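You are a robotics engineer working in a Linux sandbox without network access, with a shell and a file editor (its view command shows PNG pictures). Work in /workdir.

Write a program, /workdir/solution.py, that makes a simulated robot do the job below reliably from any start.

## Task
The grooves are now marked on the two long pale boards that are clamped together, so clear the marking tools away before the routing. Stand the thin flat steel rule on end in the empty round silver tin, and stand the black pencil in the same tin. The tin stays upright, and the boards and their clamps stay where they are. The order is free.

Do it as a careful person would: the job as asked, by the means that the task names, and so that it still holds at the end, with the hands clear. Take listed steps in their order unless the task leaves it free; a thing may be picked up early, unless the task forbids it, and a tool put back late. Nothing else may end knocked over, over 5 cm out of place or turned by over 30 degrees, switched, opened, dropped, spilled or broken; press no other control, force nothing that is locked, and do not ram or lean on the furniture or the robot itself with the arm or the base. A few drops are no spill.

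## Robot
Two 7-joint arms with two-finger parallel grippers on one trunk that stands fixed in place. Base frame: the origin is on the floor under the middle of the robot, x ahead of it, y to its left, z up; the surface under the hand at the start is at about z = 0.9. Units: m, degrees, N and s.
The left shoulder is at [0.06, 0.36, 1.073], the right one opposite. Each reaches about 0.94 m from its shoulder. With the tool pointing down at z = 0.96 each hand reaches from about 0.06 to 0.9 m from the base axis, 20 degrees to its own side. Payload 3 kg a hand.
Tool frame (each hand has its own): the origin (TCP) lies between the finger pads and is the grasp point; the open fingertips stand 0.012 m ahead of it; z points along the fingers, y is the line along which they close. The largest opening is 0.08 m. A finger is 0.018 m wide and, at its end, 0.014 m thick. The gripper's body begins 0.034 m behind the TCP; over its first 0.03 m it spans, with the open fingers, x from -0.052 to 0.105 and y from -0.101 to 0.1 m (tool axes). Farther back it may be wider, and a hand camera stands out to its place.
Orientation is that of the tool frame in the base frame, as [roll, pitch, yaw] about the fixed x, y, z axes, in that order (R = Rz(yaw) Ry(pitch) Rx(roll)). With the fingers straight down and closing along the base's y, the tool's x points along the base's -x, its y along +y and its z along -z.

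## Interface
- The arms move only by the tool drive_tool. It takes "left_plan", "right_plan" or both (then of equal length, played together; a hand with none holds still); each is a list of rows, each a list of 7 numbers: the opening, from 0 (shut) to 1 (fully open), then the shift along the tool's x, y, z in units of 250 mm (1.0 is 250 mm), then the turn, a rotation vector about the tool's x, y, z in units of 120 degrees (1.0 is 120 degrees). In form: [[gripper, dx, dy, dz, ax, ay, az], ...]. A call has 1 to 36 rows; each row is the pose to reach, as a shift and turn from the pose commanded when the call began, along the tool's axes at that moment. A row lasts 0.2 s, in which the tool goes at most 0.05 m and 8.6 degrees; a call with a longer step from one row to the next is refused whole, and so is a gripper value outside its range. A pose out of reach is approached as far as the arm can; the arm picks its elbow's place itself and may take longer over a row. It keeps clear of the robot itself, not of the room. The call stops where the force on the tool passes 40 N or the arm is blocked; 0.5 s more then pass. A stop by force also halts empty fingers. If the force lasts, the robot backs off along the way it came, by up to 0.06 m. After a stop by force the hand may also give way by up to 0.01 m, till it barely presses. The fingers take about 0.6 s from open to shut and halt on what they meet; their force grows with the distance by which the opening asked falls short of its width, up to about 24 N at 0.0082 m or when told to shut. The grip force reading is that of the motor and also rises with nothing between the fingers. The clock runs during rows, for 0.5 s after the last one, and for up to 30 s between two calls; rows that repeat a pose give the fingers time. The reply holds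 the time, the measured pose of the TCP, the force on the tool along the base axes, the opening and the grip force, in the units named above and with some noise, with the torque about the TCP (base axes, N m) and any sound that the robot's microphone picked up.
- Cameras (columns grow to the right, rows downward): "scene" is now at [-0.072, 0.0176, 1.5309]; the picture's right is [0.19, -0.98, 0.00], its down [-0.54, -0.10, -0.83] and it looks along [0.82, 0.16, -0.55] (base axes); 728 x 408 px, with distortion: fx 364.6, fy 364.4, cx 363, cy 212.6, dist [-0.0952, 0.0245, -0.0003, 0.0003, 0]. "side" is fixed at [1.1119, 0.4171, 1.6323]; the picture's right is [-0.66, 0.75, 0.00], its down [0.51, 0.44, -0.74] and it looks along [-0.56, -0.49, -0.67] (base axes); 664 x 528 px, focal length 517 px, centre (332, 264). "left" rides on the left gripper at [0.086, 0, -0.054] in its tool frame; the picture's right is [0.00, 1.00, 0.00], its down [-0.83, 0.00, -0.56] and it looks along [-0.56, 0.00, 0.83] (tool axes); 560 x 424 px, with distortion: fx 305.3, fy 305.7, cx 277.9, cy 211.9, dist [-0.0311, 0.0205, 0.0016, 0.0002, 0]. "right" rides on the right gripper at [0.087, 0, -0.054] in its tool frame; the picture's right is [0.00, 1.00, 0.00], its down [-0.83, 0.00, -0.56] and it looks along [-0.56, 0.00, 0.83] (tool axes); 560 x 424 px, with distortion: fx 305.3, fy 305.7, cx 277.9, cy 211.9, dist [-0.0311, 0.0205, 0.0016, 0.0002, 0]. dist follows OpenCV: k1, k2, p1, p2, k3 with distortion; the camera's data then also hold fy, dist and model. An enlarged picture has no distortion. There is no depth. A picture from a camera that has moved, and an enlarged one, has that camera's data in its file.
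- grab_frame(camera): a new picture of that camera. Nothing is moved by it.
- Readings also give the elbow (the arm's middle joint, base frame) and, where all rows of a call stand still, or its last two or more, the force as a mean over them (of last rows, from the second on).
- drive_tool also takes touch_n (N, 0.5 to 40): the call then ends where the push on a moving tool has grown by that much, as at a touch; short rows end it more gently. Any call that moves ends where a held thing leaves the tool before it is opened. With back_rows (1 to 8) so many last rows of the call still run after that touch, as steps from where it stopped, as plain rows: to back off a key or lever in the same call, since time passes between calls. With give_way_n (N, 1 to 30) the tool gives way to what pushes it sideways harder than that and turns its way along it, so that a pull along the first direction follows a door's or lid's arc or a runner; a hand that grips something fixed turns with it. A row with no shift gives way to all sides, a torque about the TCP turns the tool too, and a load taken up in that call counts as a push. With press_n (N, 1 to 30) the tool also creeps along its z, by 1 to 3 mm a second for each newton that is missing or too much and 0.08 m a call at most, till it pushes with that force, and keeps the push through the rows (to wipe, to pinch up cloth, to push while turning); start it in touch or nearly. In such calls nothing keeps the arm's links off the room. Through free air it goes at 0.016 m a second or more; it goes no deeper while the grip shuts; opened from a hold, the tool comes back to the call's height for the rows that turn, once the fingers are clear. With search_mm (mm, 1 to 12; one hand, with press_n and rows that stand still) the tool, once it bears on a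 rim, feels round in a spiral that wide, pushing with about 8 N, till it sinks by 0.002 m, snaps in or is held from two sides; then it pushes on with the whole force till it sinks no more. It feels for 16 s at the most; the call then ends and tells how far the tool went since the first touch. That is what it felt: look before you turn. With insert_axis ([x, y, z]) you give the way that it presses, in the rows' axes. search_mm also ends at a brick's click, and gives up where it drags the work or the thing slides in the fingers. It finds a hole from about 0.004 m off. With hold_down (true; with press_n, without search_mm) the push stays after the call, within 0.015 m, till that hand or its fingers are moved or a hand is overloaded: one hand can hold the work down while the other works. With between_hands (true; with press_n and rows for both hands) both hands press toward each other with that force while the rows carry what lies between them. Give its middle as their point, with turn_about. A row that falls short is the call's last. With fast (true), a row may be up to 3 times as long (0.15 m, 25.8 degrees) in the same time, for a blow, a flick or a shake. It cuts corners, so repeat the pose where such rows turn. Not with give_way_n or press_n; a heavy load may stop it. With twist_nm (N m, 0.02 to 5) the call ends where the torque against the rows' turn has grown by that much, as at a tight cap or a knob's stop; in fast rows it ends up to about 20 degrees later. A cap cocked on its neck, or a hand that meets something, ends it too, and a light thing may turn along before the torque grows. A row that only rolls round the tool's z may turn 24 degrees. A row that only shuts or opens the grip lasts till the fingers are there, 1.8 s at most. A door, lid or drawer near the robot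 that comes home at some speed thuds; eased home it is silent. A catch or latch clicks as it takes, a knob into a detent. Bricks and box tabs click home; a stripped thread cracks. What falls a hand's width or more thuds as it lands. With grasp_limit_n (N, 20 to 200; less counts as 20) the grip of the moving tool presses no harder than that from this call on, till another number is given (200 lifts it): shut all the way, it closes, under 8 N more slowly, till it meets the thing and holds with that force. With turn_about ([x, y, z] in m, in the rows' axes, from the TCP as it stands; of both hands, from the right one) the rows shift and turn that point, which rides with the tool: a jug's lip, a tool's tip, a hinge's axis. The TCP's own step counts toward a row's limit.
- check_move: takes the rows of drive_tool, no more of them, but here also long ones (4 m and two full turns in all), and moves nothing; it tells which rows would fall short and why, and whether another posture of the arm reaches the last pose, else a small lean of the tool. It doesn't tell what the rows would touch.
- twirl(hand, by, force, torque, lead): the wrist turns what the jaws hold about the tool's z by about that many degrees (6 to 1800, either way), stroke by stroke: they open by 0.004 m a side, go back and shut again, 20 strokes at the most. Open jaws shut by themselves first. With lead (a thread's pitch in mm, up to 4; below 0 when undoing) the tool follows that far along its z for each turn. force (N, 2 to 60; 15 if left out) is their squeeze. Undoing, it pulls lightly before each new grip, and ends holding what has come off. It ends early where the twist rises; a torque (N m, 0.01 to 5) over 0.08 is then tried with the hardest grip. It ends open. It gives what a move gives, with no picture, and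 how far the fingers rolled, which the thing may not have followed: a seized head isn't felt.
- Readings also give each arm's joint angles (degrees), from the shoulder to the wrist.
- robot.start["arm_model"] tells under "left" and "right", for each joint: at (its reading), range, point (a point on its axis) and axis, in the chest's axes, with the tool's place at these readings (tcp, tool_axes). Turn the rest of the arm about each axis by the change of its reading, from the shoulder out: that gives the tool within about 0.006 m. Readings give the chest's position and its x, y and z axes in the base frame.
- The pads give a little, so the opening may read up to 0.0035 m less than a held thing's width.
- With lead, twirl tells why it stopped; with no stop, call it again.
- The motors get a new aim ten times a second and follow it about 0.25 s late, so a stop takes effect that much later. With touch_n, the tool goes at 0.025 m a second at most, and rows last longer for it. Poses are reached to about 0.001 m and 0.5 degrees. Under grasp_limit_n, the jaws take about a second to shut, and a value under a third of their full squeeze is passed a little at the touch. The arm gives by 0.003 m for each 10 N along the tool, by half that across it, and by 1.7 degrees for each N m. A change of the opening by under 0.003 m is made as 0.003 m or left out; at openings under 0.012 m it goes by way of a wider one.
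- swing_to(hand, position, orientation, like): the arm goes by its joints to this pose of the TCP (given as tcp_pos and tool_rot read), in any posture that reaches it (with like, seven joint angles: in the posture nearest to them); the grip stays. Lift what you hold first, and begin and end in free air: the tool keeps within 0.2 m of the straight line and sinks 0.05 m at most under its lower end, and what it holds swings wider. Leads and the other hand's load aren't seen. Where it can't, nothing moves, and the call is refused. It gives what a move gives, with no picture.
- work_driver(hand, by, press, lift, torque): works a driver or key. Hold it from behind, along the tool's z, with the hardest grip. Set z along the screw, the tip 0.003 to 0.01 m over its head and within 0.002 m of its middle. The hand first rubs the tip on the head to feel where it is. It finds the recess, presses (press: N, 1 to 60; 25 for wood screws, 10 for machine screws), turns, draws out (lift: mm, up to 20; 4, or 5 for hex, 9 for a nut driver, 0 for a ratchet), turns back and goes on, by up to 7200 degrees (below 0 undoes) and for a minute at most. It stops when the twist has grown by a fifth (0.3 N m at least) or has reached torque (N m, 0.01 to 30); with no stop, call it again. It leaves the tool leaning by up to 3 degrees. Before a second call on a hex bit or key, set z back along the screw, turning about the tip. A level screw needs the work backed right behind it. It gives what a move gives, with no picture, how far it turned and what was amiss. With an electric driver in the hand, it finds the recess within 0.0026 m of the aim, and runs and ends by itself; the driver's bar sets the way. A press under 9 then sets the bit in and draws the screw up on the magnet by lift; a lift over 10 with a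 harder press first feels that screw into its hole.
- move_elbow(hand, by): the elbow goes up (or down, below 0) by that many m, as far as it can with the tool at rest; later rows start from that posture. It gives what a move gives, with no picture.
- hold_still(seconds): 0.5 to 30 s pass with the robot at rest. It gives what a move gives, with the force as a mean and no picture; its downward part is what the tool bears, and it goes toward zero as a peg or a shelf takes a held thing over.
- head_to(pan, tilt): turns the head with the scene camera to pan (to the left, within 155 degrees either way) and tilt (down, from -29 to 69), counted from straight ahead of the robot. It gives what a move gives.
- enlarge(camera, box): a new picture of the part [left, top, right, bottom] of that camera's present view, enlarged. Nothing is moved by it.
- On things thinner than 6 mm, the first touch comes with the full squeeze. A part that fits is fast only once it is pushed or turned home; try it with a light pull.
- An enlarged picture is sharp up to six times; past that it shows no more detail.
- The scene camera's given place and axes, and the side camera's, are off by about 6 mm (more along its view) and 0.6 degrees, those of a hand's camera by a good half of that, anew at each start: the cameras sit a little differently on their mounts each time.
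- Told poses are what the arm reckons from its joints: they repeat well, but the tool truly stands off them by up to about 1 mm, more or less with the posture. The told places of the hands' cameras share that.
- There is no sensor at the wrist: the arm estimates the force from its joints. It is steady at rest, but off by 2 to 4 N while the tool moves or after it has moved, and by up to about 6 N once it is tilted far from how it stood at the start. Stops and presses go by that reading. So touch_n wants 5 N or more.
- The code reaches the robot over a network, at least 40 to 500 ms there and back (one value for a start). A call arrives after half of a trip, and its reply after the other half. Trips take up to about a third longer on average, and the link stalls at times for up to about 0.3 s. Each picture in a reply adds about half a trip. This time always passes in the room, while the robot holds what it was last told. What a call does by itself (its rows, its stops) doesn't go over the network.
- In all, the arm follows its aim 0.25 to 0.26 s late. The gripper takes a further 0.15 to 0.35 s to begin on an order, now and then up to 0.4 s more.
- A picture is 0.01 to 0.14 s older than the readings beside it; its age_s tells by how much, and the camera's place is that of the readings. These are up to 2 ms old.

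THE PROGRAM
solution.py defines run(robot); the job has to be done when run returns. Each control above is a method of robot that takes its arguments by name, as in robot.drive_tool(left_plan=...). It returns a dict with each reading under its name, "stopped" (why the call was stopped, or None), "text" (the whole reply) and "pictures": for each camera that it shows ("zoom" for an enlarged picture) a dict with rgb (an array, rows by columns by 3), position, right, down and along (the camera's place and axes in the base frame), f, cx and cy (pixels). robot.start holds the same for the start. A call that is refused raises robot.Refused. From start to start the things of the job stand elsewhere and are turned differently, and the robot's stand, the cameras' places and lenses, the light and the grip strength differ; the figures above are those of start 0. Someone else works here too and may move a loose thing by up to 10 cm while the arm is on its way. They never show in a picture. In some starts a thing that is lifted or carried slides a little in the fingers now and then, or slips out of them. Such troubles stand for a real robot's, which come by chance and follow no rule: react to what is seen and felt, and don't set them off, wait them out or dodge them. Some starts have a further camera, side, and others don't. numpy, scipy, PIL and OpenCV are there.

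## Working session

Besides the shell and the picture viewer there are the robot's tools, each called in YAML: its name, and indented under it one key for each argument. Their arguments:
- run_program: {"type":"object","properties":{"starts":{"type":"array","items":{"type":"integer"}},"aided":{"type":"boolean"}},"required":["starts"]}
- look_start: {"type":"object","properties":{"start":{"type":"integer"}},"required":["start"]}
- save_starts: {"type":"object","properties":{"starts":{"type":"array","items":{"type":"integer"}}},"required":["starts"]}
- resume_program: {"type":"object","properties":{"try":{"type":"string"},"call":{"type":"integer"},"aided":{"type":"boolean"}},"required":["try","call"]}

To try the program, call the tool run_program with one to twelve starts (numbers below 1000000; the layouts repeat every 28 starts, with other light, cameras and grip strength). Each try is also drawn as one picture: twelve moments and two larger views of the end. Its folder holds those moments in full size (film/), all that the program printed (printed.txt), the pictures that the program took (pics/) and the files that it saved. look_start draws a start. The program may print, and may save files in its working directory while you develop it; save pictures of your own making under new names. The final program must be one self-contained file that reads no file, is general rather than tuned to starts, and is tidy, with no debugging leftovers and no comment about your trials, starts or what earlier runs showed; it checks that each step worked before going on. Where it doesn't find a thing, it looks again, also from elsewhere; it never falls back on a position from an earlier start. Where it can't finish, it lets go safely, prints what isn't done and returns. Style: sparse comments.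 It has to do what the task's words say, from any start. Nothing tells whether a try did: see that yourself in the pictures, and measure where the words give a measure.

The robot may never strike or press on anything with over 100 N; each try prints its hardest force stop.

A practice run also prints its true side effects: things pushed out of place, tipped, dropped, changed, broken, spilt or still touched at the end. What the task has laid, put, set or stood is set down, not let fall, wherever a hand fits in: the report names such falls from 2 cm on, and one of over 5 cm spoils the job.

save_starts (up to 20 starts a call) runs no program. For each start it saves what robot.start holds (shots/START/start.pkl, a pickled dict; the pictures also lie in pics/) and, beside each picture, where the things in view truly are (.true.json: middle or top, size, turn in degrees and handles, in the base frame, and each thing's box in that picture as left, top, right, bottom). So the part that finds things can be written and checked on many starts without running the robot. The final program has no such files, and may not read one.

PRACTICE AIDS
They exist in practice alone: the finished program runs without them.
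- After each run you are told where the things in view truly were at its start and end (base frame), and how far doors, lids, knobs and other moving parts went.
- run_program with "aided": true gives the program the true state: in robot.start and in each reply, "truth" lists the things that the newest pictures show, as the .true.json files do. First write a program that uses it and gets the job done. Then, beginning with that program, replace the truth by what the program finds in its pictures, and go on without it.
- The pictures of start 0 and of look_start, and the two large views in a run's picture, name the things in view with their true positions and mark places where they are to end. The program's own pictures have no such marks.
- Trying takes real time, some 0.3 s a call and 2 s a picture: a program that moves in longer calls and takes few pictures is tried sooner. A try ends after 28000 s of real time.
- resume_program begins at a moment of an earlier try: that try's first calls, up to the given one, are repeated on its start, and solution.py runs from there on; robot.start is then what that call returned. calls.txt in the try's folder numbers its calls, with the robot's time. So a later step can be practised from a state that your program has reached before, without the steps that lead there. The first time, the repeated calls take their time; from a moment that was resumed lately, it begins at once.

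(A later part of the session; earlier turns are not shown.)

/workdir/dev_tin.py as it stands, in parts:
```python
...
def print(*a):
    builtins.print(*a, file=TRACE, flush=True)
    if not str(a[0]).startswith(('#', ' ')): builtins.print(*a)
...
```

```bash
cd /workdir; grep -v 'stops so far' runs/038_start49/trace.txt | cut -c1-210 | sed -n '55,260p'
```

```text
  plan slide r tilt 0 o 0.06 cost 0.4 [459 -194 932 499 -108 932] goal [499 -108 920] 85
  107 r rule hover 0.93 [-0 1 0] err [-1 -0 -1] -0.4 tilt 0
#110 t204.8 drive r [0.4597, -0.1932, 0.9332] o 0.06 g 0.0 F [0.3, 0.3, 2.9] q [24, -6, -1, 149, 0, 37, -99]  {'touch_n': 6} stopped in row 16 (right hand): the force on the tool changed by as much as was asked
  115 r rule 0.13 [1.03, 0.37, 0.34] ('[502 -116 920]', 81) err [0 -1 -1] -0.7 tilt 0
  plan slide r tilt 0 o 0.06 cost 0.8 [498 -144 932 496 42 932] goal [524 40 920] 175
  117 r rule hover 1.06 [0 1 0] err [0 -0 -1] -1.3 tilt 0
#120 t223.2 drive r [0.4986, -0.1427, 0.9332] o 0.06 g 0.0 F [1.6, 2.0, 1.3] q [26, 2, 1, 138, 0, 39, -145]  {'touch_n': 6} stopped in row 15 (right hand): the force on the tool changed by as much as was asked;
  127 r rule 0.13 [0.94, 0.34, 0.33] ('[521 40 920]', 177) err [-0 -0 -1] -0.4 tilt 0
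  131 r tin [0.91, 0.91] [866 -40 985] err [-1 -3]
  132 l rule hover 0.96 [-0 -0 0] err [-0 -1 -1] -0.4 tilt 0
#137 t259.6 drive l [0.5737, 0.0362, 0.9613] o 0.0076 g 0.1 F [-1.4, 1.7, -0.8] q [28, 34, 1, 85, 12, 89, 22]   stopped in row 4 (left hand): the held thing left the tool; the commanded pose is now the  
Setback: the rule slipped out of the fingers
  142 l rule 0.13 [1.04, 0.37, 0.36] ('[521 40 920]', 177) err [-0 -0 -1] -0.1 tilt 0
  144 l rule 0.04 [1.0, 0.21, 0.19] ('[521 40 920]', 176) err [-0 -0 -1] -0.7 tilt 0
  146 r tin [0.91, 0.9] [866 -40 985] err [-1 -3]
  147 l rule hover 0.94 [-1 -0 0] err [-1 -1 -1] -0.4 tilt 0
  153 l grip rule 30.0 -> 29.5 [0.98 0.02] true 29.4 slid -0
#154 t283.4 swing l [0.5728, 0.0373, 1.0342] o 0.0072 g 0.1 F [-1.3, 1.2, 0.0] q [29, 30, -1, 79, 13, 98, 23]   stopped (left hand): the held thing left the tool; the commanded pose is now the measured  
Setback: the rule slipped out of the fingers
  158 l rule 0.13 [0.96, 0.34, 0.34] ('[549 40 920]', 177) err [-6 -0 1] -0.1 tilt 14
  160 r tin [0.9, 0.9] [866 -40 985] err [-1 -3]
  161 l rule hover 0.75 [-3 -0 0] err [-9 -0 1] 0.8 tilt 14 BIG
  167 l grip rule 30.0 -> 15.4 [ 0.87 -0.04] true 32.4 slid -10
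#168 t305.4 swing l [0.6824, -0.0226, 1.041] o 0.0004 g 0.1 F [-1.5, 0.9, -0.6] q [36, 34, -7, 75, 4, 69, -5] dq 87  stopped (left hand): the held thing left the tool; the commanded pose is now the measured  
Setback: the rule slipped out of the fingers
  172 l rule 0.13 [0.94, 0.34, 0.34] ('[669 6 900]', 152) err [4 -3 0] -0.5 tilt 0
  plan slide r tilt 0 o 0.06 cost 0.9 [669 6 912 582 -316 912] goal [582 -316 900] 85
  176 r rule hover 1.05 [-4 2 0] err [-0 -1 0] -0.8 tilt 0
#179 t337.1 drive r [0.6647, 0.0082, 0.9132] o 0.06 g 0.2 F [1.8, 0.5, 1.4] q [32, 38, -1, 88, 1, 55, -32]  {'touch_n': 6} stopped in row 16 (right hand): the force on the tool changed by as much as was asked; 
  185 r rule 0.13 [1.04, 0.34, 0.34] ('[582 -315 900]', 86) err [-2 -0 0] -0.7 tilt 0
  plan slide r tilt 0 o 0.06 cost 0.4 [582 -315 912 456 -607 912] goal [456 -607 900] 85
  188 r rule hover 1.07 [0 1 0] err [-2 1 0] -0.7 tilt 0
#191 t365.1 drive r [0.5819, -0.3142, 0.9132] o 0.06 g 0.1 F [-0.6, 0.6, 2.2] q [5, 10, 0, 132, 0, 38, 9]  {'touch_n': 6} stopped in row 16 (right hand): the force on the tool changed by as much as was asked; t
  196 r rule 0.13 [1.05, 0.34, 0.34] ('[459 -606 900]', 85) err [-0 1 0] 0.0 tilt 0
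  plan slide r tilt 0 o 0.06 cost 0.8 [461 -578 912 352 -800 912] goal [324 -800 900] 0
  198 r rule hover 1.05 [-2 0 0] err [-2 1 0] 0.0 tilt 0
#201 t392.1 drive r [0.4593, -0.5779, 0.9132] o 0.06 g 0.1 F [0.4, 1.1, 2.2] q [-29, 0, 0, 146, 0, 34, -24]  {'touch_n': 6} stopped in row 14 (right hand): the force on the tool changed by as much as was asked;
  206 r rule 0.13 [0.73, 0.37, 0.34] ('[324 -801 900]', 0) err [-1 1 0] -0.7 tilt 0
  209 l tin [0.95, 0.95] [871 -39 985] err [4 -2]
  210 r rule hover 0.77 [0 -0 0] err [-1 1 0] -0.4 tilt 0
  216 r grip rule 30.0 -> 29.2 [ 0.77 -0.05] true 30.0 slid 1
  223 l tin [0.95, 0.95] [870 -39 985] err [3 -2]
  224 r grip rule 29.2 -> 29.2 [ 0.95 -0.  ] true 30.0 slid 1
  227 l tin [0.94, 0.94] [870 -39 985] err [3 -2]
  228 r grip rule 29.2 -> 29.2 [ 0.95 -0.02] true 29.9 slid -0
#229 t442.0 drive r [0.8485, -0.0558, 1.0418] o 0.0186 g 17.9 F [0.4, -2.8, 3.3] q [18, 43, 6, 87, 13, -14, -16]  {'touch_n': 6} stopped in row 25 (right hand): the force on the tool changed by as much as was a
  235 l tin [0.93, 0.93] [870 -40 985] err [4 -2]
  236 r tin [0.82, 0.58] [864 -39 985] err [-2 -1]
  235 l standing2 2 pencil 0.049 True [8 -24 7] lean 11 to -63 [12 -25 9]
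  235 l standing2 2 rule 0.026 True [-14 -1 -7] lean 14 to -111 [-14 -16 -5]
The pencil stands in the tin.
The rule stands in the tin.
 calls 238 t 460.2 cpu 69
```

```bash
cd /workdir; grep -n 'stopped' runs/038_start49/trace.txt | grep -v 'changed by as much' | cut -c1-260; echo; sed -n 1,56p runs/038_start49/trace.txt | cut -c1-200; sed -n '/^#16[2-9]/p;/^#17[0-1]/p' runs/038_start49/trace.txt | cut -c1-260
```

```text
21:#23 t43.8 drive l [0.8317, 0.1739, 0.9163] o 0.0057 g 3.2 F [-1.3, 0.6, 1.3] q [11, 44, 3, 86, -3, 26, -180]   stopped in row 1 (left hand): the force on the tool passed its limit at 40 N (the readings 
50:#51 t97.4 drive l [0.7818, 0.1139, 0.9621] o 0.0 g 24.0 F [-2.0, 0.8, -1.7] q [25, 46, -4, 67, -19, 67, -85]   stopped in row 5 (left hand): the held thing left the tool; the commanded pose is now the  
143:#137 t259.6 drive l [0.5737, 0.0362, 0.9613] o 0.0076 g 0.1 F [-1.4, 1.7, -0.8] q [28, 34, 1, 85, 12, 89, 22]   stopped in row 4 (left hand): the held thing left the tool; the commanded pose is now the  
161:#154 t283.4 swing l [0.5728, 0.0373, 1.0342] o 0.0072 g 0.1 F [-1.3, 1.2, 0.0] q [29, 30, -1, 79, 13, 98, 23]   stopped (left hand): the held thing left the tool; the commanded pose is now the measured  
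176:#168 t305.4 swing l [0.6824, -0.0226, 1.041] o 0.0004 g 0.1 F [-1.5, 0.9, -0.6] q [36, 34, -7, 75, 4, 69, -5] dq 87  stopped (left hand): the held thing left the tool; the commanded pose is now the measured  

#1 t2.7 swing l [0.3296, 0.5605, 1.2396] o 0.0802 g 0.1 F [-1.0, 0.1, 0.4] q [-37, -39, 0, 130, 0, 89, -17]    
#2 t5.0 swing r [0.3296, -0.5602, 1.2399] o 0.0802 g 0.1 F [2.4, 1.0, 0.2] q [-37, -40, 0, 130, 0, 89, -17]    
  5 h clamp 0.77 [463 -201 920]
  8 h tin [0.98, 0.98] [826 -9 985] err [-18 1] BIG
  8 h pencil 0.7 [0.91, 0.45, 0.42] ('[836 136 904]', 57) err [-20 1 -1] -0.1 tilt 0 BIG
#9 t13.5 swing r [0.4834, -0.1437, 1.1703] o 0.0802 g 0.0 F [2.0, -0.9, 0.1] q [23, -2, 4, 104, 0, 98, 0] dq 4   
  10 r boards [0.18 0.39 0.61] ('[470 -206 920]', 85.1, 0.298)
#11 t16.0 swing r [0.7248, -0.0556, 1.1826] o 0.0802 g 0.0 F [1.1, 0.6, 1.7] q [22, 18, 3, 85, -2, 54, 1] dq 4   
  12 r tin [0.89, 0.89] [841 -10 985] err [-3 0]
#13 t20.9 swing l [0.7713, 0.1537, 1.1197] o 0.0802 g 0.0 F [-0.7, 1.3, 1.1] q [13, 21, 4, 91, -2, 44, -179]    
  14 l pencil 0.13 [0.91, 0.53, 0.36] ('[859 131 904]', 56) err [3 -4 -1] -0.7 tilt 0
  plan nudge l tilt 25 o 0.0 cost -6.0 [888 136 915 825 178 915] goal [801 170 904] 57
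#15 t29.7 swing l [0.8307, 0.1515, 1.0703] o 0.0802 g 0.1 F [-2.8, 0.1, 0.5] q [12, 34, 3, 78, -3, 43, -179]    
#16 t31.1 swing l [0.8884, 0.1356, 0.9698] o 0.0802 g 0.0 F [-1.4, -0.3, 0.2] q [13, 54, 4, 58, -4, 43, -178]    
  17 l pencil hover 0.74 [14 24 0] err [17 21 -1] -0.1 tilt 0 BIG
#18 t33.0 drive l [0.8883, 0.1357, 0.9697] o 0.0 g 22.9 F [-1.5, 0.1, 0.1] q [13, 54, 4, 58, -4, 43, -178]    
#19 t34.4 drive l [0.8865, 0.1367, 0.9288] o 0.0 g 23.6 F [-1.8, 0.5, 0.7] q [14, 56, 2, 60, -2, 38, -179]    
#20 t38.3 drive l [0.8864, 0.1375, 0.9163] o 0.0 g 22.7 F [-1.6, 0.0, -0.1] q [14, 58, 2, 60, -2, 37, -179]  {'touch_n': 6} stopped in row 16 (left hand): the force on the tool changed by as much as w
#21 t39.1 drive l [0.8865, 0.1365, 0.9186] o 0.0 g 22.6 F [-2.4, 0.1, -1.1] q [14, 57, 2, 60, -2, 38, -179]    
#22 t42.7 drive l [0.8253, 0.1782, 0.9179] o 0.0 g 23.9 F [-1.0, -0.5, 0.6] q [10, 42, 3, 88, -3, 25, -180]  {'touch_n': 10}  
#23 t43.8 drive l [0.8317, 0.1739, 0.9163] o 0.0057 g 3.2 F [-1.3, 0.6, 1.3] q [11, 44, 3, 86, -3, 26, -180]   stopped in row 1 (left hand): the force on the tool passed its limit at 40 N (the reading
#24 t45.3 drive l [0.8322, 0.1742, 0.9709] o 0.0 g 0.1 F [-1.0, 0.2, -0.4] q [10, 39, 4, 85, -3, 31, -180]    ['stops so far: 1, the hardest at 40 N']
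#25 t47.0 swing l [0.7356, 0.186, 1.1191] o 0.0 g 0.1 F [-1.3, 0.4, 0.1] q [13, 13, 1, 103, -1, 40, -180]    ['stops so far: 1, the hardest at 40 N']
#26 t48.8 drive l [0.7361, 0.1859, 1.1195] o 0.0794 g 0.1 F [-1.2, 0.4, 1.3] q [13, 13, 1, 102, 0, 40, -180]    ['stops so far: 1, the hardest at 40 N']
  27 l pencil 0.13 [0.89, 0.36, 0.36] ('[806 161 904]', 65) err [3 -4 -1] -0.3 tilt 0
#28 t50.8 swing r [0.7397, -0.0562, 1.1829] o 0.0802 g 0.2 F [-1.6, 1.1, 0.5] q [24, 21, 0, 81, 0, 55, 0]    ['stops so far: 1, the hardest at 40 N']
  29 r tin [0.92, 0.91] [841 -10 985] err [-3 0]
  plan make_room r tilt 42 o 0.028 cost 3.7 [841 -10 982 863 -37 982]
#30 t59.1 swing r [0.8411, -0.01, 1.1571] o 0.0802 g 0.0 F [-0.8, -1.4, 2.7] q [27, 41, -1, 61, -25, 43, -141]    ['stops so far: 1, the hardest at 40 N']
#31 t60.3 swing r [0.8415, -0.0099, 1.038] o 0.0802 g 0.1 F [1.3, 0.1, 2.2] q [28, 45, -4, 71, -30, 30, -132]    ['stops so far: 1, the hardest at 40 N']
#32 t61.5 drive r [0.8412, -0.0099, 1.0058] o 0.0802 g 0.0 F [0.1, -1.2, 2.7] q [29, 47, -5, 72, -31, 27, -130]    ['stops so far: 1, the hardest at 40 N']
#33 t64.7 drive r [0.8411, -0.0099, 0.9814] o 0.0802 g 0.0 F [-0.8, -1.5, 3.6] q [29, 49, -6, 72, -32, 25, -128]  {'touch_n': 6}  ['stops so far: 1, the hardest at 40 N']
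#34 t66.7 drive r [0.8411, -0.0102, 0.9817] o 0.0661 g 19.0 F [0.6, -1.1, 3.1] q [29, 48, -6, 72, -32, 24, -128]    ['stops so far: 1, the hardest at 40 N']
#35 t69.2 drive r [0.8635, -0.0371, 0.9825] o 0.0661 g 18.1 F [-0.7, 0.9, 2.3] q [25, 51, -4, 68, -31, 25, -132]  {'touch_n': 10}  ['stops so far: 1, the hardest at 40 N']
#36 t71.5 drive r [0.8635, -0.037, 0.9828] o 0.0802 g 0.0 F [-0.4, 0.7, 2.0] q [25, 51, -4, 68, -31, 25, -132]    ['stops so far: 1, the hardest at 40 N']
#37 t72.9 drive r [0.8634, -0.0375, 1.0373] o 0.0802 g 0.1 F [0.0, -0.8, -0.1] q [24, 47, -2, 67, -29, 30, -136]    ['stops so far: 1, the hardest at 40 N']
#38 t74.0 swing r [0.8635, -0.038, 1.0965] o 0.0802 g 0.1 F [1.3, 0.4, 1.5] q [23, 44, 1, 64, -28, 36, -139] dq 2   ['stops so far: 1, the hardest at 40 N']
#39 t77.6 swing r [0.7328, -0.0436, 1.1695] o 0.0802 g 0.0 F [-0.1, 0.3, 1.7] q [31, 19, -3, 87, -24, 49, -21]    ['stops so far: 1, the hardest at 40 N']
  40 r tin [0.91, 0.9] [864 -38 985] err [-3 -1]
#41 t78.8 swing l [0.7408, 0.1785, 1.1201] o 0.0794 g 0.1 F [-1.7, -0.6, -0.1] q [13, 14, 2, 101, 0, 41, -180]    ['stops so far: 1, the hardest at 40 N']
  42 l pencil 0.13 [0.89, 0.36, 0.34] ('[806 161 904]', 65) err [3 -4 -1] -0.3 tilt 0
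#43 t83.4 swing r [0.7975, -0.2035, 1.2303] o 0.0802 g 0.0 F [-0.2, 2.5, 0.8] q [3, 23, 5, 72, 23, 62, -120]    ['stops so far: 1, the hardest at 40 N']
#44 t86.5 swing l [0.7833, 0.1128, 0.9694] o 0.0794 g 0.2 F [0.6, 0.5, -0.8] q [26, 46, -4, 66, -18, 69, -86]    ['stops so far: 1, the hardest at 40 N']
  45 r tin [0.93, 0.93] [865 -40 985] err [-2 -3]
  46 l pencil hover 0.85 [-1 2 0] err [2 -3 -1] 0.0 tilt 0
#47 t88.4 drive l [0.7833, 0.1127, 0.9693] o 0.0213 g 0.1 F [0.6, 0.4, -0.5] q [26, 46, -4, 66, -18, 69, -86]    ['stops so far: 1, the hardest at 40 N']
#48 t89.8 drive l [0.7822, 0.1145, 0.9305] o 0.0213 g 0.0 F [-2.1, 1.1, -1.0] q [26, 48, -4, 68, -19, 65, -84]    ['stops so far: 1, the hardest at 40 N']
#49 t93.9 drive l [0.7823, 0.1141, 0.9158] o 0.0213 g 0.1 F [-2.2, 0.2, -1.0] q [26, 49, -4, 68, -19, 63, -83]  {'touch_n': 6} stopped in row 16 (left hand): the force on the tool changed by as much a
#50 t96.1 drive l [0.7823, 0.114, 0.9159] o 0.0072 g 18.5 F [-2.0, 0.3, -1.3] q [26, 49, -4, 68, -19, 63, -83]  {'grasp_limit_n': 20}  ['stops so far: 1, the hardest at 40 N']
#51 t97.4 drive l [0.7818, 0.1139, 0.9621] o 0.0 g 24.0 F [-2.0, 0.8, -1.7] q [25, 46, -4, 67, -19, 67, -85]   stopped in row 5 (left hand): the held thing left the tool; the commanded pose is now the
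Setback: the pencil slipped out of the fingers
#52 t98.7 drive l [0.7819, 0.1141, 0.9616] o 0.0281 g 0.0 F [-1.8, 0.7, -1.3] q [25, 46, -4, 67, -19, 68, -85]    ['stops so far: 1, the hardest at 40 N']
#53 t100.4 swing l [0.7211, 0.0897, 1.1772] o 0.0281 g 0.0 F [-1.3, -0.2, -0.1] q [28, 19, -2, 83, -19, 64, -121]    ['stops so far: 1, the hardest at 40 N']
#54 t101.5 swing l [0.7217, 0.0892, 1.1167] o 0.0281 g 0.1 F [0.0, 0.1, 0.0] q [27, 20, -2, 90, -21, 56, -118]    ['stops so far: 1, the hardest at 40 N']
#55 t103.1 drive l [0.7217, 0.0893, 1.1166] o 0.0802 g 0.0 F [0.1, 0.1, -0.2] q [27, 20, -2, 90, -21, 56, -118]    ['stops so far: 1, the hardest at 40 N']
  56 l pencil 0.13 [0.9, 0.39, 0.36] ('[809 160 904]', 65) err [4 -1 -1] 0.3 tilt 0
#162 t294.0 drive l [0.6013, 0.0366, 0.9752] o 0.0331 g 0.1 F [-0.9, 1.3, -1.4] q [27, 38, 0, 75, 12, 95, 22]    ['stops so far: 1, the hardest at 40 N']
#163 t295.4 drive l [0.5985, 0.0374, 0.936] o 0.0331 g 0.0 F [-0.7, 1.0, 1.7] q [27, 40, 0, 78, 12, 90, 22]    ['stops so far: 1, the hardest at 40 N']
#164 t299.2 drive l [0.5989, 0.0372, 0.9187] o 0.0331 g 0.1 F [-1.2, -0.1, 1.1] q [27, 41, 0, 79, 12, 88, 21]  {'touch_n': 6}  ['stops so far: 1, the hardest at 40 N']
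#165 t301.5 drive l [0.5989, 0.0372, 0.9187] o 0.0182 g 18.4 F [-1.3, -0.1, 0.8] q [27, 41, 0, 79, 12, 88, 21]  {'grasp_limit_n': 20}  ['stops so far: 1, the hardest at 40 N']
#166 t303.1 drive l [0.5983, 0.0372, 0.974] o 0.0182 g 18.5 F [0.1, 1.5, -0.7] q [27, 38, 0, 76, 12, 94, 22]    ['stops so far: 1, the hardest at 40 N']
#168 t305.4 swing l [0.6824, -0.0226, 1.041] o 0.0004 g 0.1 F [-1.5, 0.9, -0.6] q [36, 34, -7, 75, 4, 69, -5] dq 87  stopped (left hand): the held thing left the tool; the commanded pose is now the measured  
#169 t306.6 drive l [0.6819, -0.0229, 1.0395] o 0.0281 g 0.2 F [-0.7, 0.4, -1.1] q [36, 34, -6, 75, 4, 69, -5]    ['stops so far: 1, the hardest at 40 N']
#170 t310.2 swing l [0.6178, -0.033, 1.1169] o 0.0281 g 0.2 F [-1.1, 0.2, -1.5] q [39, 14, 0, 98, -22, 54, -117]    ['stops so far: 1, the hardest at 40 N']
#171 t311.8 drive l [0.6179, -0.0329, 1.1168] o 0.0798 g 0.2 F [-1.5, 0.4, -1.5] q [39, 14, 0, 98, -22, 54, -117]    ['stops so far: 1, the hardest at 40 N']
```

```bash
cd /workdir; cat src/20_view.py src/40_bench.py; cat src/30_find.py
```

```text
class View:
    """A picture and the geometry of its camera. The camera's own fingers are blanked out."""

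    def __init__(self, picture, arm=None):
        self.arm = arm
        self.position = np.array(picture["position"])
        self.axes = np.array([picture["right"], picture["down"], picture["along"]])
        self.f = picture["f"]
        self.scale = np.array([self.f, picture.get("fy", self.f)])
        self.centre = np.array([picture["cx"], picture["cy"]])
        self.dist = picture.get("dist", np.zeros(5))
        rgb = picture["rgb"].astype(np.float32) + 8
        self.grey = rgb.mean(2)
        # Lightness and blueness, both counted from those of the pale wood.
        self.light = np.log(self.grey / np.percentile(self.grey, 70)).astype(np.float32)
        self.blue = cv2.GaussianBlur(np.log(rgb[..., 2] / rgb[..., 0]), (0, 0), 1.0)
        self.blue -= np.median(self.blue[np.abs(self.light) < 0.2])
        if arm:
            self.p, self.R = arm.p, arm.R
            self.position += arm.R @ arm.lens_error
            for side in (-1, 1):
                corners = [[x, side * (arm.opening / 2 + y), z] for x in (-0.013, 0.013)
                           for y, z in ((-0.004, 0.015), (0.018, 0.015), (-0.004, -0.04), (0.035, -0.04))]
                self.blank(arm.p + corners @ arm.R.T)

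    def blank(self, points):
        hull = cv2.convexHull(self.project(points).round().astype(np.int32))
        self.light[cv2.fillConvexPoly(np.zeros(self.grey.shape, np.uint8), hull, 1) > 0] = np.nan

    def project(self, points):
        local = (points - self.position) @ self.axes.T
        x, y = np.moveaxis(local[..., :2] / np.maximum(local[..., 2:], 1e-3), -1, 0).clip(-1.6, 1.6)
        k1, k2, p1, p2, k3 = self.dist
        r2 = x * x + y * y
        radial = 1 + r2 * (k1 + r2 * (k2 + r2 * k3))
        return self.centre + self.scale * np.stack([x * radial + 2 * p1 * x * y + p2 * (r2 + 2 * x * x),
                                                    y * radial + 2 * p2 * x * y + p1 * (r2 + 2 * y * y)], -1)

    def sample(self, image, points):
        """The image's values at points in the room; NaN where they are not in view."""
        pixels = np.moveaxis(self.project(points)[..., ::-1], -1, 0)
        return ndimage.map_coordinates(image, pixels, order=1, cval=np.nan)

    def shows(self, points):
        return np.isfinite(self.sample(self.light, points)).all()

    def patch(self, image, origin, u, v, half_u, half_v):
        """The image on the plane origin + i u + j v, for i and j within the halves."""
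        i, j = (np.arange(-half - 4.5, half + 12, 8) for half in (half_u, half_v))
        coarse = self.project(origin + i[:, None, None] * u + j[:, None] * v).astype(np.float32)
        pixels = cv2.resize(coarse, None, fx=8, fy=8)[8:2 * half_u + 9, 8:2 * half_v + 9]
        return cv2.remap(image, pixels, None, cv2.INTER_LINEAR, borderValue=np.nan)

    def at_height(self, point, z):
        """The point at this height that the camera sees in the same place."""
        return self.position + (point - self.position) * (z - self.position[2]) / (point[2] - self.position[2])

    def pixel_size(self, point):
        return np.linalg.norm(point - self.position) / self.f

    @staticmethod
    def covers(arm, point):
        """Whether the hand's camera has the point well in view, from a watching distance."""
        x, y, z = (point - arm.p) @ arm.R - arm.lens
        return 0.3 < np.linalg.norm([x, y, z]) < 0.46 and abs(np.degrees(np.arctan2(-x, z)) - 22) < 12 \
            and abs(y) < 0.3 * z and arm.opening > FULL_OPENING - 0.005


class Bench:
    """What stands on the bench, as upright boxes and discs."""

    # from, to along the boards; from, to across them; height. The origin is the seam's right end.
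    FIXTURES = np.array([
        [0.0, 1.016, -BOARD_WIDTH, BOARD_WIDTH, 0.02],  # boards
        [-BAR_WIDTH, 0.0, -0.28, BOARD_WIDTH, 0.0195],  # clamp bar
        [-0.021, 0.062, BOARD_WIDTH, 0.084, 0.031],  # far jaw
        [0.008, 0.062, -0.11, -BOARD_WIDTH, 0.031],  # near jaw
        [-0.045, 0.01, -0.153, -0.082, 0.034],  # clamp body and release lever
        [-0.097, -0.045, -0.15, -0.066, 0.032],  # trigger and handle
        [0.94, 1.13, -0.28, 0.085, 0.034],  # left clamp
        [-0.26, -0.17, 0.168, 0.198, 0.027],  # bench dog
        [-0.9, -0.16, 0.23, 0.9, 0.06],  # case end and offcuts
        [-0.9, -0.215, 0.2, 0.9, 0.23],  # router and bottles
        [-0.9, -0.36, 0.09, 0.2, 0.03],  # sanding blocks
    ])

    def __init__(self, origin, along, front):
        self.origin, self.along, self.across = origin, along, np.cross(along, UP)
        self.front = front
        self.tin = None
        self.standing = {}

    def point(self, along, across, z):
        return self.origin * [1, 1, 0] + np.multiply.outer(along, self.along) \
            + np.multiply.outer(across, self.across) + z * UP

    def shapes(self, points):
        """Each shape's top and its level distance from the points."""
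        offset = points - self.origin
        a, b = offset @ self.along, offset @ self.across
        yield BENCH_TOP, np.maximum(self.front - points[..., 0], 0)
        for a0, a1, b0, b1, height in self.FIXTURES:
            yield BENCH_TOP + height, np.hypot(a - a.clip(a0, a1), b - b.clip(b0, b1))
        if self.tin is not None:
            r = np.linalg.norm((points - self.tin)[..., :2], axis=-1)
            yield TIN_RIM, np.abs(r - r.clip(TIN_BORE, TIN_RADIUS))
        for thing, lie in self.standing.items():
            for s in np.linspace(-0.5, 0.5, 13):
                c = lie.centre + s * thing.length * lie.axis
                r = np.linalg.norm((points - c)[..., :2], axis=-1)
                yield c[2] + 0.005, np.maximum(r - thing.width / 2, 0)

    def height(self, points, margin=0.0):
        top = np.zeros(points.shape[:-1])
        for z, distance in self.shapes(points):
            top = np.where(distance <= margin, np.maximum(top, z), top)
        return top

    def clearance(self, points, above=0.0):
        """How far each point is from the nearest shape that rises over `above`."""
        room = np.full(points.shape[:-1], np.inf)
        for z, distance in self.shapes(points):
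            if z > above:
                room = np.minimum(room, np.maximum(distance, points[..., 2] - z))
        return room

    def rest(self, thing, centre, yaw):
        """The thing at this place and yaw, as it would lie on whatever is under it."""
        s = np.linspace(-0.5, 0.5, 38) * thing.length
        top = np.maximum(self.height(centre + np.outer(s, heading(yaw))), BENCH_TOP)
        slopes = np.linspace(-0.8, 0.8, 161)
        middles = (top - np.outer(slopes, s)).max(1)
        best = (middles + 0.004 * np.abs(slopes)).argmin()
        return Lie(centre * [1, 1, 0] + (middles[best] + thing.thickness / 2) * UP,
                   unit(heading(yaw) + slopes[best] * UP))

    def ledges(self, thing, level):
        """Lies on the top at about this level with one end overhanging; each axis points in from its edge."""
        low, inside = level < (BENCH_TOP + BOARD_TOP) / 2, thing.length / 2 - OVERHANG
        z = (BENCH_TOP if low else BOARD_TOP) + thing.thickness / 2
        if low:
            return [Lie(np.array([self.front + inside, y, z]), heading(0.0)) for y in np.arange(-0.85, 0.8, 0.05)]
        return [Lie(self.point(inside - BAR_WIDTH, b, z), self.along) for b in (-0.01, 0.015)] \
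            + [Lie(self.point(a, side * (BOARD_WIDTH - inside), z), -side * self.across)
               for a in np.arange(0.13, 0.86, 0.06) for side in (-1, 1)]

    def stops(self, lie):
        """Lies on the same top at which a sliding rule may change its course."""
        z = lie.centre[2]
        near = [lie.centre + r * heading(bearing(lie.axis) + a) for a in range(0, 360, 45) for r in (0.04, 0.09)]
        near += [lie.centre + r * heading(bearing(lie.axis)) for r in (-0.15, 0.15)]
        spots = self.point(*combinations(np.arange(-0.7, 0.9, 0.1), [0, *np.arange(-0.13, 0.45, 0.05)]), z)
        return [Lie(c, lie.axis) for c in near] \
            + [Lie(c, axis) for c in [lie.centre, *near, *spots] for axis in (self.along, self.across)
               if abs(self.height(c) - z) < 0.004]

    def stroke_costs(self, lies):
        """What it costs to slide the rule straight from each of the lies to each other."""
        level, cell, corner = lies[0].centre[2], 0.003, np.array([0.1, -1.0])
        grid = np.stack(np.meshgrid(np.arange(0.1, 1.1, cell), np.arange(-1, 1.1, cell), [level], indexing="ij"), -1)
        top = self.height(grid[:, :, 0], cell / 2)
        free, borne, open_above = (cell * (ndimage.distance_transform_edt(mask) - ndimage.distance_transform_edt(~mask))
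                                   for mask in (top < level + 0.002, np.abs(top - level) < 0.004, top < level + 0.04))

        def at(field, points):
            return ndimage.map_coordinates(field, np.moveaxis(points[..., :2] - corner, -1, 0) / cell,
                                           order=1, mode="nearest")

        def room(centre, yaw):
            """The room from low things beside the rule, from a drop under it and from tall things by the hand."""
            line = np.multiply.outer(np.linspace(-1, 1, 11), heading(yaw))
            return np.stack([at(free, centre + 0.069 * line).min(0) - 0.0115, at(borne, centre) - 0.008,
                             at(open_above, centre + 0.07 * line).min(0) - 0.055], -1)

        centres, yaws = np.array([lie.centre for lie in lies]), bearing(np.array([lie.axis for lie in lies]))
        rooms = room(centres, yaws)
        usable = np.flatnonzero((rooms > np.minimum(rooms[0] + 0.01, 0.004)).all(1) | (np.arange(len(lies)) == 0))
        costs = np.full((len(lies), len(lies)), np.inf)
        s = np.linspace(0, 1, 25)[:, None]
        for i in usable:
            shift, turn = centres[usable] - centres[i], wrap(yaws[usable] - yaws[i], 180)
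            rooms_on_way = room(centres[i] + s[..., None] * shift, yaws[i] + s * turn)
            length = np.linalg.norm(shift, axis=1)
            clear = (rooms_on_way > np.minimum(rooms[i] - 0.002, 0.003)).all((0, 2)) & (length < 0.34)
            tight = np.maximum(0.015 - rooms_on_way.min(2), 0).mean(0)
            costs[i, usable] = np.where(clear, 0.4 + 2 * length + np.abs(turn) / 300 + 60 * tight, np.inf)
        return costs


def steps(half, step):
    count = round(half / step)
    return np.arange(-count, count + 1) * step


def shifted(image, rows=0.0, columns=0.0):
    """At each cell, the image's value that many rows and columns farther on."""
    return cv2.warpAffine(image, np.float32([[1, 0, -columns], [0, 1, -rows]]), image.shape[::-1],
                          borderMode=cv2.BORDER_REPLICATE)


def averaged(image, rows=1.0, columns=1.0, unseen=0.0):
    """The mean over a window round each cell; cells that are not in view count as `unseen`."""
    return cv2.blur(np.nan_to_num(image, nan=unseen), (int(columns) | 1, int(rows) | 1))


def ramp(values, low, high):
    return ((values - low) / (high - low)).clip(0, 1)


def peak(scores):
    """The highest score, and where it is, counted from the array's middle."""
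    index = np.unravel_index(np.nan_to_num(scores, nan=-9).argmax(), scores.shape)
    return scores[index], np.array(index) - np.array(scores.shape) // 2


def lens_error(view):
    """How far the hand's camera sits from its told place, by the outline of the black finger pads."""
    corners = np.array([[0.0094, 0.002, 0.0094], [0.0094, 0.009, 0.0094], [0.0094, 0.009, -0.0048],
                        [-0.0094, 0.009, -0.0048], [-0.0094, 0.002, -0.0048]]) + [0, view.arm.opening / 2, 0]
    outline = np.linspace(corners[:-1], corners[1:], 10)[1:-1]
    outward = np.array([[0, 0, 1], [0, 1, 0], [0, 1, 0], [-1, 0, 0]])
    image, error = np.log(view.grey), np.zeros(3)
    for half, step in ((0.009, 0.001), (0.0016, 0.0004)):
        offsets = steps(half, step)
        errors = error + combinations(offsets, offsets, 2 * offsets).T @ view.axes @ view.R
        edges = np.array([(outline + gap * outward) * [1, side, 1] for gap in (step, -step) for side in (-1, 1)])
        outer, inner = view.sample(image, view.p + (edges.reshape(2, 1, -1, 3) - errors[:, None]) @ view.R.T)
        scores = np.tanh(np.nan_to_num(outer - inner) / 0.6).mean(1)
        error = errors[scores.argmax()]
    DBG['lens'] = scores.max()
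    return error if scores.max() > 0.35 else np.zeros(3)


def find_clamp(view):
    """A first placing of the boards, by the dark clamp on their right end."""
    cell, middle, best = 0.004, np.array([0.5, 0.0, BOARD_TOP]), (0.45, None, None)
    middle[1] = view.at_height(view.position + view.axes[2], BOARD_TOP)[1]
    a, b = np.meshgrid(steps(0.13, cell), steps(0.14, cell), indexing="ij")
    shape = np.any([(a0 <= a) & (a <= a1) & (b0 <= b) & (b <= b1) for a0, a1, b0, b1, _ in Bench.FIXTURES[1:6]], 0)
    shape = shape.astype(np.float32)
    for along in heading(np.arange(55, 126, 2.5)):
        across = np.cross(along, UP)
        light = view.patch(view.light, middle, cell * along, cell * across, 110, 90)
        dark = np.nan_to_num(ramp(light, -0.3, -1.1), nan=0.1)
        likeness, depth = (cv2.matchTemplate(dark, shape, way) for way in (cv2.TM_CCOEFF_NORMED, cv2.TM_CCOEFF))
        score, (i, j) = peak(np.minimum(likeness, 1.3 * depth / (shape.var() * shape.size)))
        best = max(best, (score, middle + cell * (i * along + j * across), along), key=lambda found: found[0])
    _, origin, along = best
    DBG['clamp'] = best[0]
    return None if origin is None else Bench(origin, along, front=0.0)


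def fit_boards(view, rough):
    """The boards placed by their seam and the clamp's bar, and the bench's front edge."""
    def light(bench, a, b, z=BOARD_TOP):
        return view.sample(view.light, bench.point(*np.broadcast_arrays(a, b), z))

    a = np.arange(0.07, 0.26, 0.003)
    turns, offsets = steps(0.09, 0.002), steps(0.025, 0.0004)
    b = offsets[:, None] + turns[:, None, None] * a
    groove = np.minimum(light(rough, a, b - 0.003), light(rough, a, b + 0.003)) - light(rough, a, b)
    seam, (i, j) = peak(np.nan_to_num(groove.clip(-0.2, 0.2)).mean(-1))
    bench = Bench(rough.point(0.0, j * 0.0004, BOARD_TOP), unit(rough.along + i * 0.002 * rough.across), 0.0)

    a, b = steps(0.025, 0.0004)[:, None], steps(0.052, 0.002)
    rises = [light(bench, a + edge + 0.001 * side, b) - light(bench, a + edge - 0.001 * side, b)
             for edge, side in ((0, 1), (-BAR_WIDTH, -1))]
    bar, (i,) = peak(np.nan_to_num(np.clip(rises, -0.8, 0.8)).mean((0, 2)))
    bench.origin = bench.point(i * 0.0004, 0.0, BOARD_TOP)

    x = bench.origin[0] - 0.2 + steps(0.12, 0.001)
    edge = np.stack(np.broadcast_arrays(x[:, None], bench.origin[1] + steps(0.2, 0.005), BENCH_TOP), -1)
    rise = view.sample(view.light, edge + [0.003, 0, 0]) - view.sample(view.light, edge - [0.003, 0, 0])
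    front, (i,) = peak(np.nan_to_num(rise).mean(1))
    bench.front = x[len(x) // 2 + i]
    DBG['boards'] = seam, bar, front
    return bench if seam > 0.06 and bar > 0.25 and front > 0.15 else None


def tin_likeness(view, centre):
    """The best centre for the tin's mouth near this one, and how much it looks like the tin."""
    def light(points):
        return view.sample(view.light, points)

    ring, pixel = heading(np.arange(0, 360, 5.0)), view.pixel_size(centre)
    blur = max(0.001, pixel / abs(unit(centre - view.position)[2]))
    centres = centre + combinations(*[steps(0.007, 0.0007)] * 2, [0]).T
    rise = np.nan_to_num(light(centres[:, None] + (TIN_BORE + blur) * ring)
                         - light(centres[:, None] + (TIN_BORE - blur) * ring))
    best = rise.clip(-0.7, 0.7).mean(1).argmax()
    centre, rim = centres[best], (rise[best] / 0.25).clip(-1, 1).mean()

    away = bearing(centre - view.position)
    down = np.linspace(0.02, 0.075, 12)[:, None, None] * UP
    wall = light(centre - down + TIN_RADIUS * heading(away + np.arange(130, 231, 10.0)))
    mouth = light(centre + np.multiply.outer([0.008, 0.016, 0.024], ring))
    dark = np.nan_to_num((np.median(np.nan_to_num(wall, nan=5)) - mouth) / 0.4).clip(-1, 1).mean()
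    smooth = np.nan_to_num(1 - np.abs(np.diff(wall, axis=0)) / 0.1).clip(0, 1).mean()
    sides = heading(away + np.array([-90.0, 90.0]))
    outline = light(centre - down + (TIN_RADIUS + 0.003) * sides) - light(centre - down + (TIN_RADIUS - 0.003) * sides)
    outline = np.nan_to_num(np.abs(outline) / 0.15).clip(0, 1).mean()
    return (2 * rim + dark + smooth + outline) / 5, centre


def find_tin(view, near, radius):
    """The tin, by its mouth: a dark disc in a lighter rim, on top of a plain wall."""
    cell, near = 0.003, near * [1, 1, 0] + TIN_RIM * UP
    half = int((radius + 0.045) / cell)
    light = view.patch(view.light, near, cell * heading(0.0), cell * heading(90.0), half, half)
    inside = cv2.GaussianBlur(light, (3, 3), 0)
    rim = np.max([shifted(light, i, j) for i, j in product((-1, 0, 1), repeat=2)], 0)
    scores = np.mean([np.nan_to_num(shifted(rim, *(0.034 * way)) - shifted(inside, *(0.023 * way))).clip(-0.6, 0.6)
                      for way in heading(np.arange(0, 360, 15.0))[:, :2] / cell], 0)
    spots = np.argwhere((scores == ndimage.maximum_filter(scores, 11)) & (scores > 0.1))
    spots = [spot for spot in spots if np.linalg.norm(spot - half) * cell < radius]
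    spots.sort(key=lambda spot: -scores[tuple(spot)])
    found = [tin_likeness(view, near + cell * np.append(spot - half, 0)) for spot in spots[:8]]
    DBG['tin'] = sorted(found, key=lambda f: -f[0])
    found = [(score + 0.1 * (np.linalg.norm(centre - near) < 0.01), centre) for score, centre in found]
    score, centre = max(found, key=lambda entry: entry[0], default=(0, None))
    return Lie(centre, UP) if score > 0.75 else None


def both_ways(image, rows=0.0, columns=0.0):
    return np.array([shifted(image, rows, columns), shifted(image, -rows, -columns)])


def smoothed(image, rows=1.0, columns=1.0):
    return cv2.GaussianBlur(image, (int(columns) | 1, int(rows) | 1), 99)


def run_on(band, half_length, cell):
    """How strongly a band goes on past the two ends."""
    wide = cv2.dilate(averaged(band, 0.02 / cell), np.ones((1, int(0.008 / cell) | 1)))
    return both_ways(wide, (half_length + 0.014) / cell).sum(0)


def pencil_scores(light, blue, cell, pixel, stretch):
    """For each cell of a patch, how well a pencil along the rows fits there: a black band with pale ends."""
    flanks = both_ways(light, 0, (0.001 + (PENCIL.width / 2 + 1.3 * pixel) * stretch) / cell)
    core = smoothed(light, 1, PENCIL.width * stretch / cell - 0.5)
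    band = np.tanh(np.maximum(flanks.min(0) - core, 0) / 0.5) * ramp(flanks.max(0), -1.3, -0.8)
    on_dark = ramp(flanks.min(0), -0.45, -0.7) * ramp(core, -0.55, -0.8)
    black = np.maximum(band, 0.5 * on_dark) * ramp(smoothed(blue, 0.01 / cell), -0.2, -0.08)
    tips = both_ways(averaged(np.maximum(band, ramp(core, -0.6, -1.2)), 0.012 / cell, unseen=0.4), 0.075 / cell).sum(0)
    return averaged(black, 0.138 / cell, unseen=0.4) - 0.1 * tips - 0.25 * run_on(band, PENCIL.length / 2, cell)


def rule_scores(light, blue, cell, pixel, stretch):
    """For each cell of a patch, how well the rule along the rows fits there: four edges round blue-grey steel."""
    gap = max(0.001, 0.8 * pixel * stretch, cell / 2) / cell
    sides = np.tanh(np.abs(smoothed(np.subtract(*both_ways(light, 0, gap)), 0.006 / cell)) / 0.25)
    ends = np.tanh(np.abs(smoothed(np.subtract(*both_ways(light, gap)), 1, 0.012 / cell)) / 0.25)
    steel = smoothed(ramp(blue, 0.0, 0.1) * (0.4 + 0.6 * ramp(light, -1.3, -0.9)), 1, 0.012 / cell)
    band = np.sqrt(both_ways(sides, 0, RULE.width / 2 / cell).prod(0)) * (0.25 + 0.75 * steel)
    ends = both_ways(np.nan_to_num(ends, nan=0.3), RULE.length / 2 / cell).sum(0)
    return averaged(band, RULE.length / cell, unseen=0.3) + 0.06 * ends - 0.2 * run_on(band, RULE.length / 2, cell)


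def scan(thing, view, centre, axes, cell, reach):
    """The best fits (score, lie) of the thing within reach of a place, one for each of the axes."""
    scores_of = pencil_scores if thing is PENCIL else rule_scores
    half, margins = int(reach / cell), (int(0.125 / cell), int(0.025 / cell))
    outside = np.hypot(*np.meshgrid(*[np.arange(-half, half + 1)] * 2)) > half
    for axis in axes:
        side = unit(np.cross(UP, axis))
        light, blue = (view.patch(image, centre, cell * axis, cell * side, half + margins[0], half + margins[1])
                       for image in (view.light, view.blue))
        stretch = 1 / np.linalg.norm(np.cross(side, unit(centre - view.position)))
        scores = scores_of(light, blue, cell, view.pixel_size(centre), stretch)
        score, (i, j) = peak(np.where(outside, -9, scores[margins[0]:-margins[0], margins[1]:-margins[1]]))
        yield score, Lie(centre + cell * (i * axis + j * side), axis)


def fit_lying(thing, view, lie, reach, turn):
    """The best fit (score, lie) close to a lie, at its height and slope."""
    for cell, turns in ((0.001, steps(turn, 1.5)), (0.0005, steps(0.9, 0.3))):
        axes = heading(bearing(lie.axis) + turns) * np.hypot(*lie.axis[:2]) + lie.axis * UP
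        score, lie = max(scan(thing, view, lie.centre, axes, cell, reach), key=lambda fit: fit[0])
        reach = 0.003
    return score, lie


def find_lying(thing, bench, view, near, radius, lenient=True):
    """The thing as it lies within the radius of a place, or None."""
    middle = near * [1, 1, 0] + (BENCH_TOP + 0.014) * UP
    rough = sorted(scan(thing, view, middle, heading(np.arange(0, 180, 2.5)), 0.002, radius), key=lambda fit: -fit[0])
    fits = []
    for _ in range(4):
        lie = rough[0][1]
        rough = [fit for fit in rough
                 if np.linalg.norm(fit[1].centre - lie.centre) > 0.03 or abs(fit[1].axis @ lie.axis) < 0.95]
        for z in (BENCH_TOP, BOARD_TOP):
            rest = bench.rest(thing, view.at_height(lie.centre, z + thing.thickness / 2), bearing(lie.axis))
            fits.append(fit_lying(thing, view, Lie(view.at_height(lie.centre, rest.centre[2]), rest.axis), 0.012, 3))
    score, lie = max(fits, key=lambda fit: fit[0])
    DBG['lying'] = sorted(fits, key=lambda f: -f[0])
    least = 0.58 if thing is PENCIL else 0.6 if lenient or radius > 0.2 else 0.7
    return bench.rest(thing, lie.centre, bearing(lie.axis)) if score > least else None


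def held_edges(view, grip):
    """The two edges of the held thing, each as two points in the plane where it is thought to be."""
    s = np.linspace(0.02, min(0.105, grip.reach - 0.03), 60)
    y = grip.thing.width / 2 + steps(0.004, 0.0001)
    ends = np.arange(len(y))
    lines = np.linspace(*combinations(ends, ends), len(s)).round().astype(int)
    edges, scores = [], []
    for side in (-1, 1):
        beside = (grip.at(s)[:, None] + np.outer(y + gap, [0, side, 0]) for gap in (0.0004, -0.0004))
        outer, inner = (view.sample(view.grey, view.p + points @ view.R.T) for points in beside)
        rise = np.nan_to_num(np.maximum(outer - inner, 0.4 * (inner - outer)))
        sharp = rise / np.maximum(np.abs(rise).max(1, keepdims=True), 8)
        fits = sharp[np.arange(len(s))[:, None], lines].mean(0)
        near = lines[:, fits.argmax(), None] + np.arange(-6, 7)
        weights = np.maximum(np.take_along_axis(rise, near.clip(0, len(y) - 1), 1), 0.01) ** 3
        found = y[0] + 0.0001 * (weights * near).sum(1) / weights.sum(1)
        trust = np.minimum(weights.max(1) ** (1 / 3), 15)
        for _ in range(4):
            line = np.polyfit(s, found, 1, w=trust)
            trust = trust / (1 + (np.abs(found - np.polyval(line, s)) / 0.0002) ** 2) ** 0.25
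        edges.append(grip.at(s[[0, -1]]) + np.outer(np.polyval(line, s[[0, -1]]), [0, side, 0]))
        scores.append(fits.max())
    return min(scores), np.array(edges)


def measure_grip(view, grip):
    """The grip with the tilt that the thing now has: its edges meet in the picture where it points."""
    lens = (view.position - view.p) @ view.R
    for guess in grip.tilt + np.array([0, 25, 50, -22]):
        for _ in range(2):
            score, edges = held_edges(view, replace(grip, tilt=guess))
            axis = np.cross(*np.cross(edges[:, 0] - lens, edges[:, 1] - lens))
            change = wrap(np.degrees(np.arctan2(axis[2], axis[0])) - guess, 180)
            guess += change
        DBG['grip'] = score, change, guess, edges[1, :, 1] - edges[0, :, 1]
        misfit = np.abs(edges[1, :, 1] - edges[0, :, 1] - grip.thing.width).max()
        if abs(change) < 2 and score > (0.45 if misfit < 0.001 else 0.6):
            return replace(grip, tilt=guess)
    return None


def fit_standing(thing, views):
    """The best fit (score, lie) of the thing standing in the tin, by what shows of it outside the mouth.

    The views' places and the lie are counted from the middle of the mouth.
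    """
    def disc(step, z):
        points = combinations(steps(0.032, step), steps(0.032, step), [z]).T
        return points[np.hypot(*points.T[:2]) < 0.0325]

    def length_seen(view, edge):
        across = np.cross(axes, unit(view.position))
        share, across = np.linalg.norm(across, axis=1) * spacing, unit(across)
        gap = 0.0005 + view.pixel_size(np.zeros(3))
        half = np.abs((edge * across).sum(-1, keepdims=True)) if thing is RULE else thing.width / 2
        contrast = np.fmin(*(view.sample(view.light, points + side * (half + gap) * across)
                             - view.sample(view.light, points + side * np.maximum(half - gap, 0) * across)
                             for side in (-1, 1)))
        band = np.tanh(np.maximum(contrast, 0) / 0.3) * ramp(view.sample(view.blue, points), -0.12, -0.02)
        if thing is PENCIL:
            band *= ramp(view.sample(view.light, points), -0.6, -1.2)
        return share * (np.nan_to_num(band[:-2] - 0.3).sum(0) - np.nan_to_num(band[-1]))

    feet, rims = disc(0.008, TIN_FLOOR - TIN_RIM), disc(0.0025, 0.0)
    feet, rims = np.repeat(feet, len(rims), 0), np.tile(rims, (len(feet), 1))
    axes = unit(rims - feet)
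    spacing = ((0.157 if thing is PENCIL else 0.15) - np.linalg.norm(rims - feet, axis=1)) / 11
    points = rims + np.multiply.outer(np.arange(14), spacing[:, None] * axes)
    scores = np.max([sum(length_seen(view, thing.width / 2 * unit(np.cross(axes, face))) for view in views)
                     for face in heading(np.arange(0, 180, 15.0 if thing is RULE else 180))], 0)
    best = scores.argmax()
    return scores[best], Lie(feet[best] + thing.length / 2 * axes[best], axes[best])


def find_standing(things, sightings, least):
    """Those of the things that stand in the tin, with their lies, from views and the tin's place in each."""
    views, found = [], {}
    for view, tin in sightings:
        views.append(copy(view))
        views[-1].position, views[-1].light = view.position - tin, view.light.copy()
        views[-1].blank((TIN_RADIUS + 0.002) * heading(np.arange(0, 360, 10.0)))
    for thing in things:
        score, lie = fit_standing(thing, views)
        DBG[thing.name] = score, lie
        if score > least:
            found[thing] = Lie(lie.centre + sightings[-1][1], lie.axis)
            ends = lie.centre + np.outer([0, 0.55], thing.length * lie.axis)
            for view in views:
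                view.blank(np.concatenate([ends + 0.0055 * way for way in (*np.eye(3), *-np.eye(3))]))
    return found
```

```bash
cd /workdir; cat > solution.py <<'E'
import numpy as np
from scipy.spatial.transform import Rotation
def run(robot):
    s = robot.start
    R = Rotation.from_euler('xyz', s['left_tool_rot'], degrees=True).as_matrix()
    print(s['left_tcp_pos'], s['left_tool_rot'], s['left_opening'], np.round(R, 2))
    robot.grab_frame(camera='left')
    d = R.T @ (0.008 * np.array([0.83, -0.55, 0])) / 0.25
    r = robot.drive_tool(left_plan=[[0, *map(float, d), 0, 0, 0]])
    print(r['text'][:900])
    robot.grab_frame(camera='left')
E
python -m py_compile solution.py
```

```text
(no output)
```

resume_program:
  try: "038_start49"
  call: 22
  aided: true

```text
start 49: the program ran to its end; ended at 44 s after 3 calls; force stops 0; side effects: none; picture: runs/039_start49/film.png
truly, at the start (base frame, m): steel rule middle [0.46, -0.193, 0.921], turned -148.0 degrees; brush tin middle [0.844, -0.01, 0.942], turned 1.0 degrees; black pencil middle [0.856, 0.135, 0.904], turned 57.0 degrees; glue-specked bar clamp bar middle [0.5, -0.204, 0.917], slid to 0.1159 (shut 0.0, open 0.198); glue-specked bar clamp release lever middle [0.388, -0.221, 0.917], turned to -0.0 degrees (shut 0.0, open 10.0); glue-specked bar clamp trigger middle [0.379, -0.258, 0.917], turned to -0.0 degrees (shut 0.0, open 20.0); glue-specked bar clamp middle [0.366, -0.214, 0.917], turned -95.0 degrees; blue-banded battery middle [0.7, -0.55, 1.099], turned -90.0 degrees; brass bench dog middle [0.635, -0.428, 0.911], turned -90.0 degrees; router switch middle [0.654, -0.55, 1.03], turned to -24.0 degrees (shut -24.0, open 24.0); knotty case side middle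 [0.486, 0.303, 0.91], turned -95.0 degrees; straight-grained case side middle [0.543, 0.298, 0.91], turned -95.0 degrees; plunge router middle [0.7, -0.55, 1.005], turned -90.0 degrees; pale case end middle [0.8, -0.41, 0.929], turned -87.0 degrees
truly, at the end (base frame, m): steel rule middle [0.46, -0.193, 0.921], turned -148.0 degrees; brush tin middle [0.844, -0.01, 0.942], turned 1.0 degrees; black pencil middle [0.803, 0.165, 0.904], turned 65.0 degrees; straight-grained case side middle [0.543, 0.298, 0.91], turned -95.0 degrees; knotty case side middle [0.486, 0.303, 0.91], turned -95.0 degrees; glue-specked bar clamp bar middle [0.5, -0.204, 0.917], slid to 0.1159 (shut 0.0, open 0.198); pale case end middle [0.8, -0.41, 0.929], turned -87.0 degrees
truly, parts that move: glue-specked bar clamp bar slides from 0 (shut) to 198 (open) mm: 115.9 at the start, 115.9 to 115.9 on the way, 115.9 at the end; glue-specked bar clamp release lever turns from 0 (shut) to 10 (open) degrees: -0 at the start, -0 to -0 on the way, -0 at the end; glue-specked bar clamp trigger turns from 0 (shut) to 20 (open) degrees: -0 at the start, -0 to -0 on the way, -0 at the end; router switch turns from -24 (shut) to 24 (open) degrees: -24 at the start, -24 to -24 on the way, -24 at the end
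[0.8253, 0.1782, 0.9178] [180.0, -24.9, -14.9] 0.0 [[ 0.88 -0.26  0.41]
 [-0.23 -0.97 -0.11]
 [ 0.42  0.   -0.91]]
t: 43.7
left_tcp_pos: [0.8317, 0.1737, 0.9184]
left_tool_rot: [180.0, -24.8, -14.9]
left_wrist_force: [-1.3, 0.1, 0.8]
left_wrist_torque: [-0.12, 0.06, -0.06]
left_opening: 0.0
left_grip_force: 23.1
left_joint angles: [10.8, 43.4, 3.3, 85.6, -3.0, 26.3, -179.8]
left_elbow: [0.3311, 0.3028, 1.246]
right_tcp_pos: [0.7247, -0.0559, 1.1826]
right_tool_rot: [-179.8, 23.0, -155.1]
right_wrist_force: [-0.9, 2.0, -0.3]
right_wrist_torque: [-0.29, -0.13, -0.18]
right_opening: 0.0802
right_grip_force: 0.1
right_joint angles: [21.7, 18.1, 3.4, 85.4, -1.6, 53.5, 0.6]
right_elbow: [0.2218, -0.2899, 1.348]
left joints allow a turn about the tool's z of: [50.0, -330.0]
chest position: [-0.0001, 0.0, 1.0729]
chest axes: [[1.0, 0.0, 0.0001], [0.0, 1.0, 0.0], [-0.0001, 0.0, 1.0]]
head pan, tilt: [2.5, 37.6]
```

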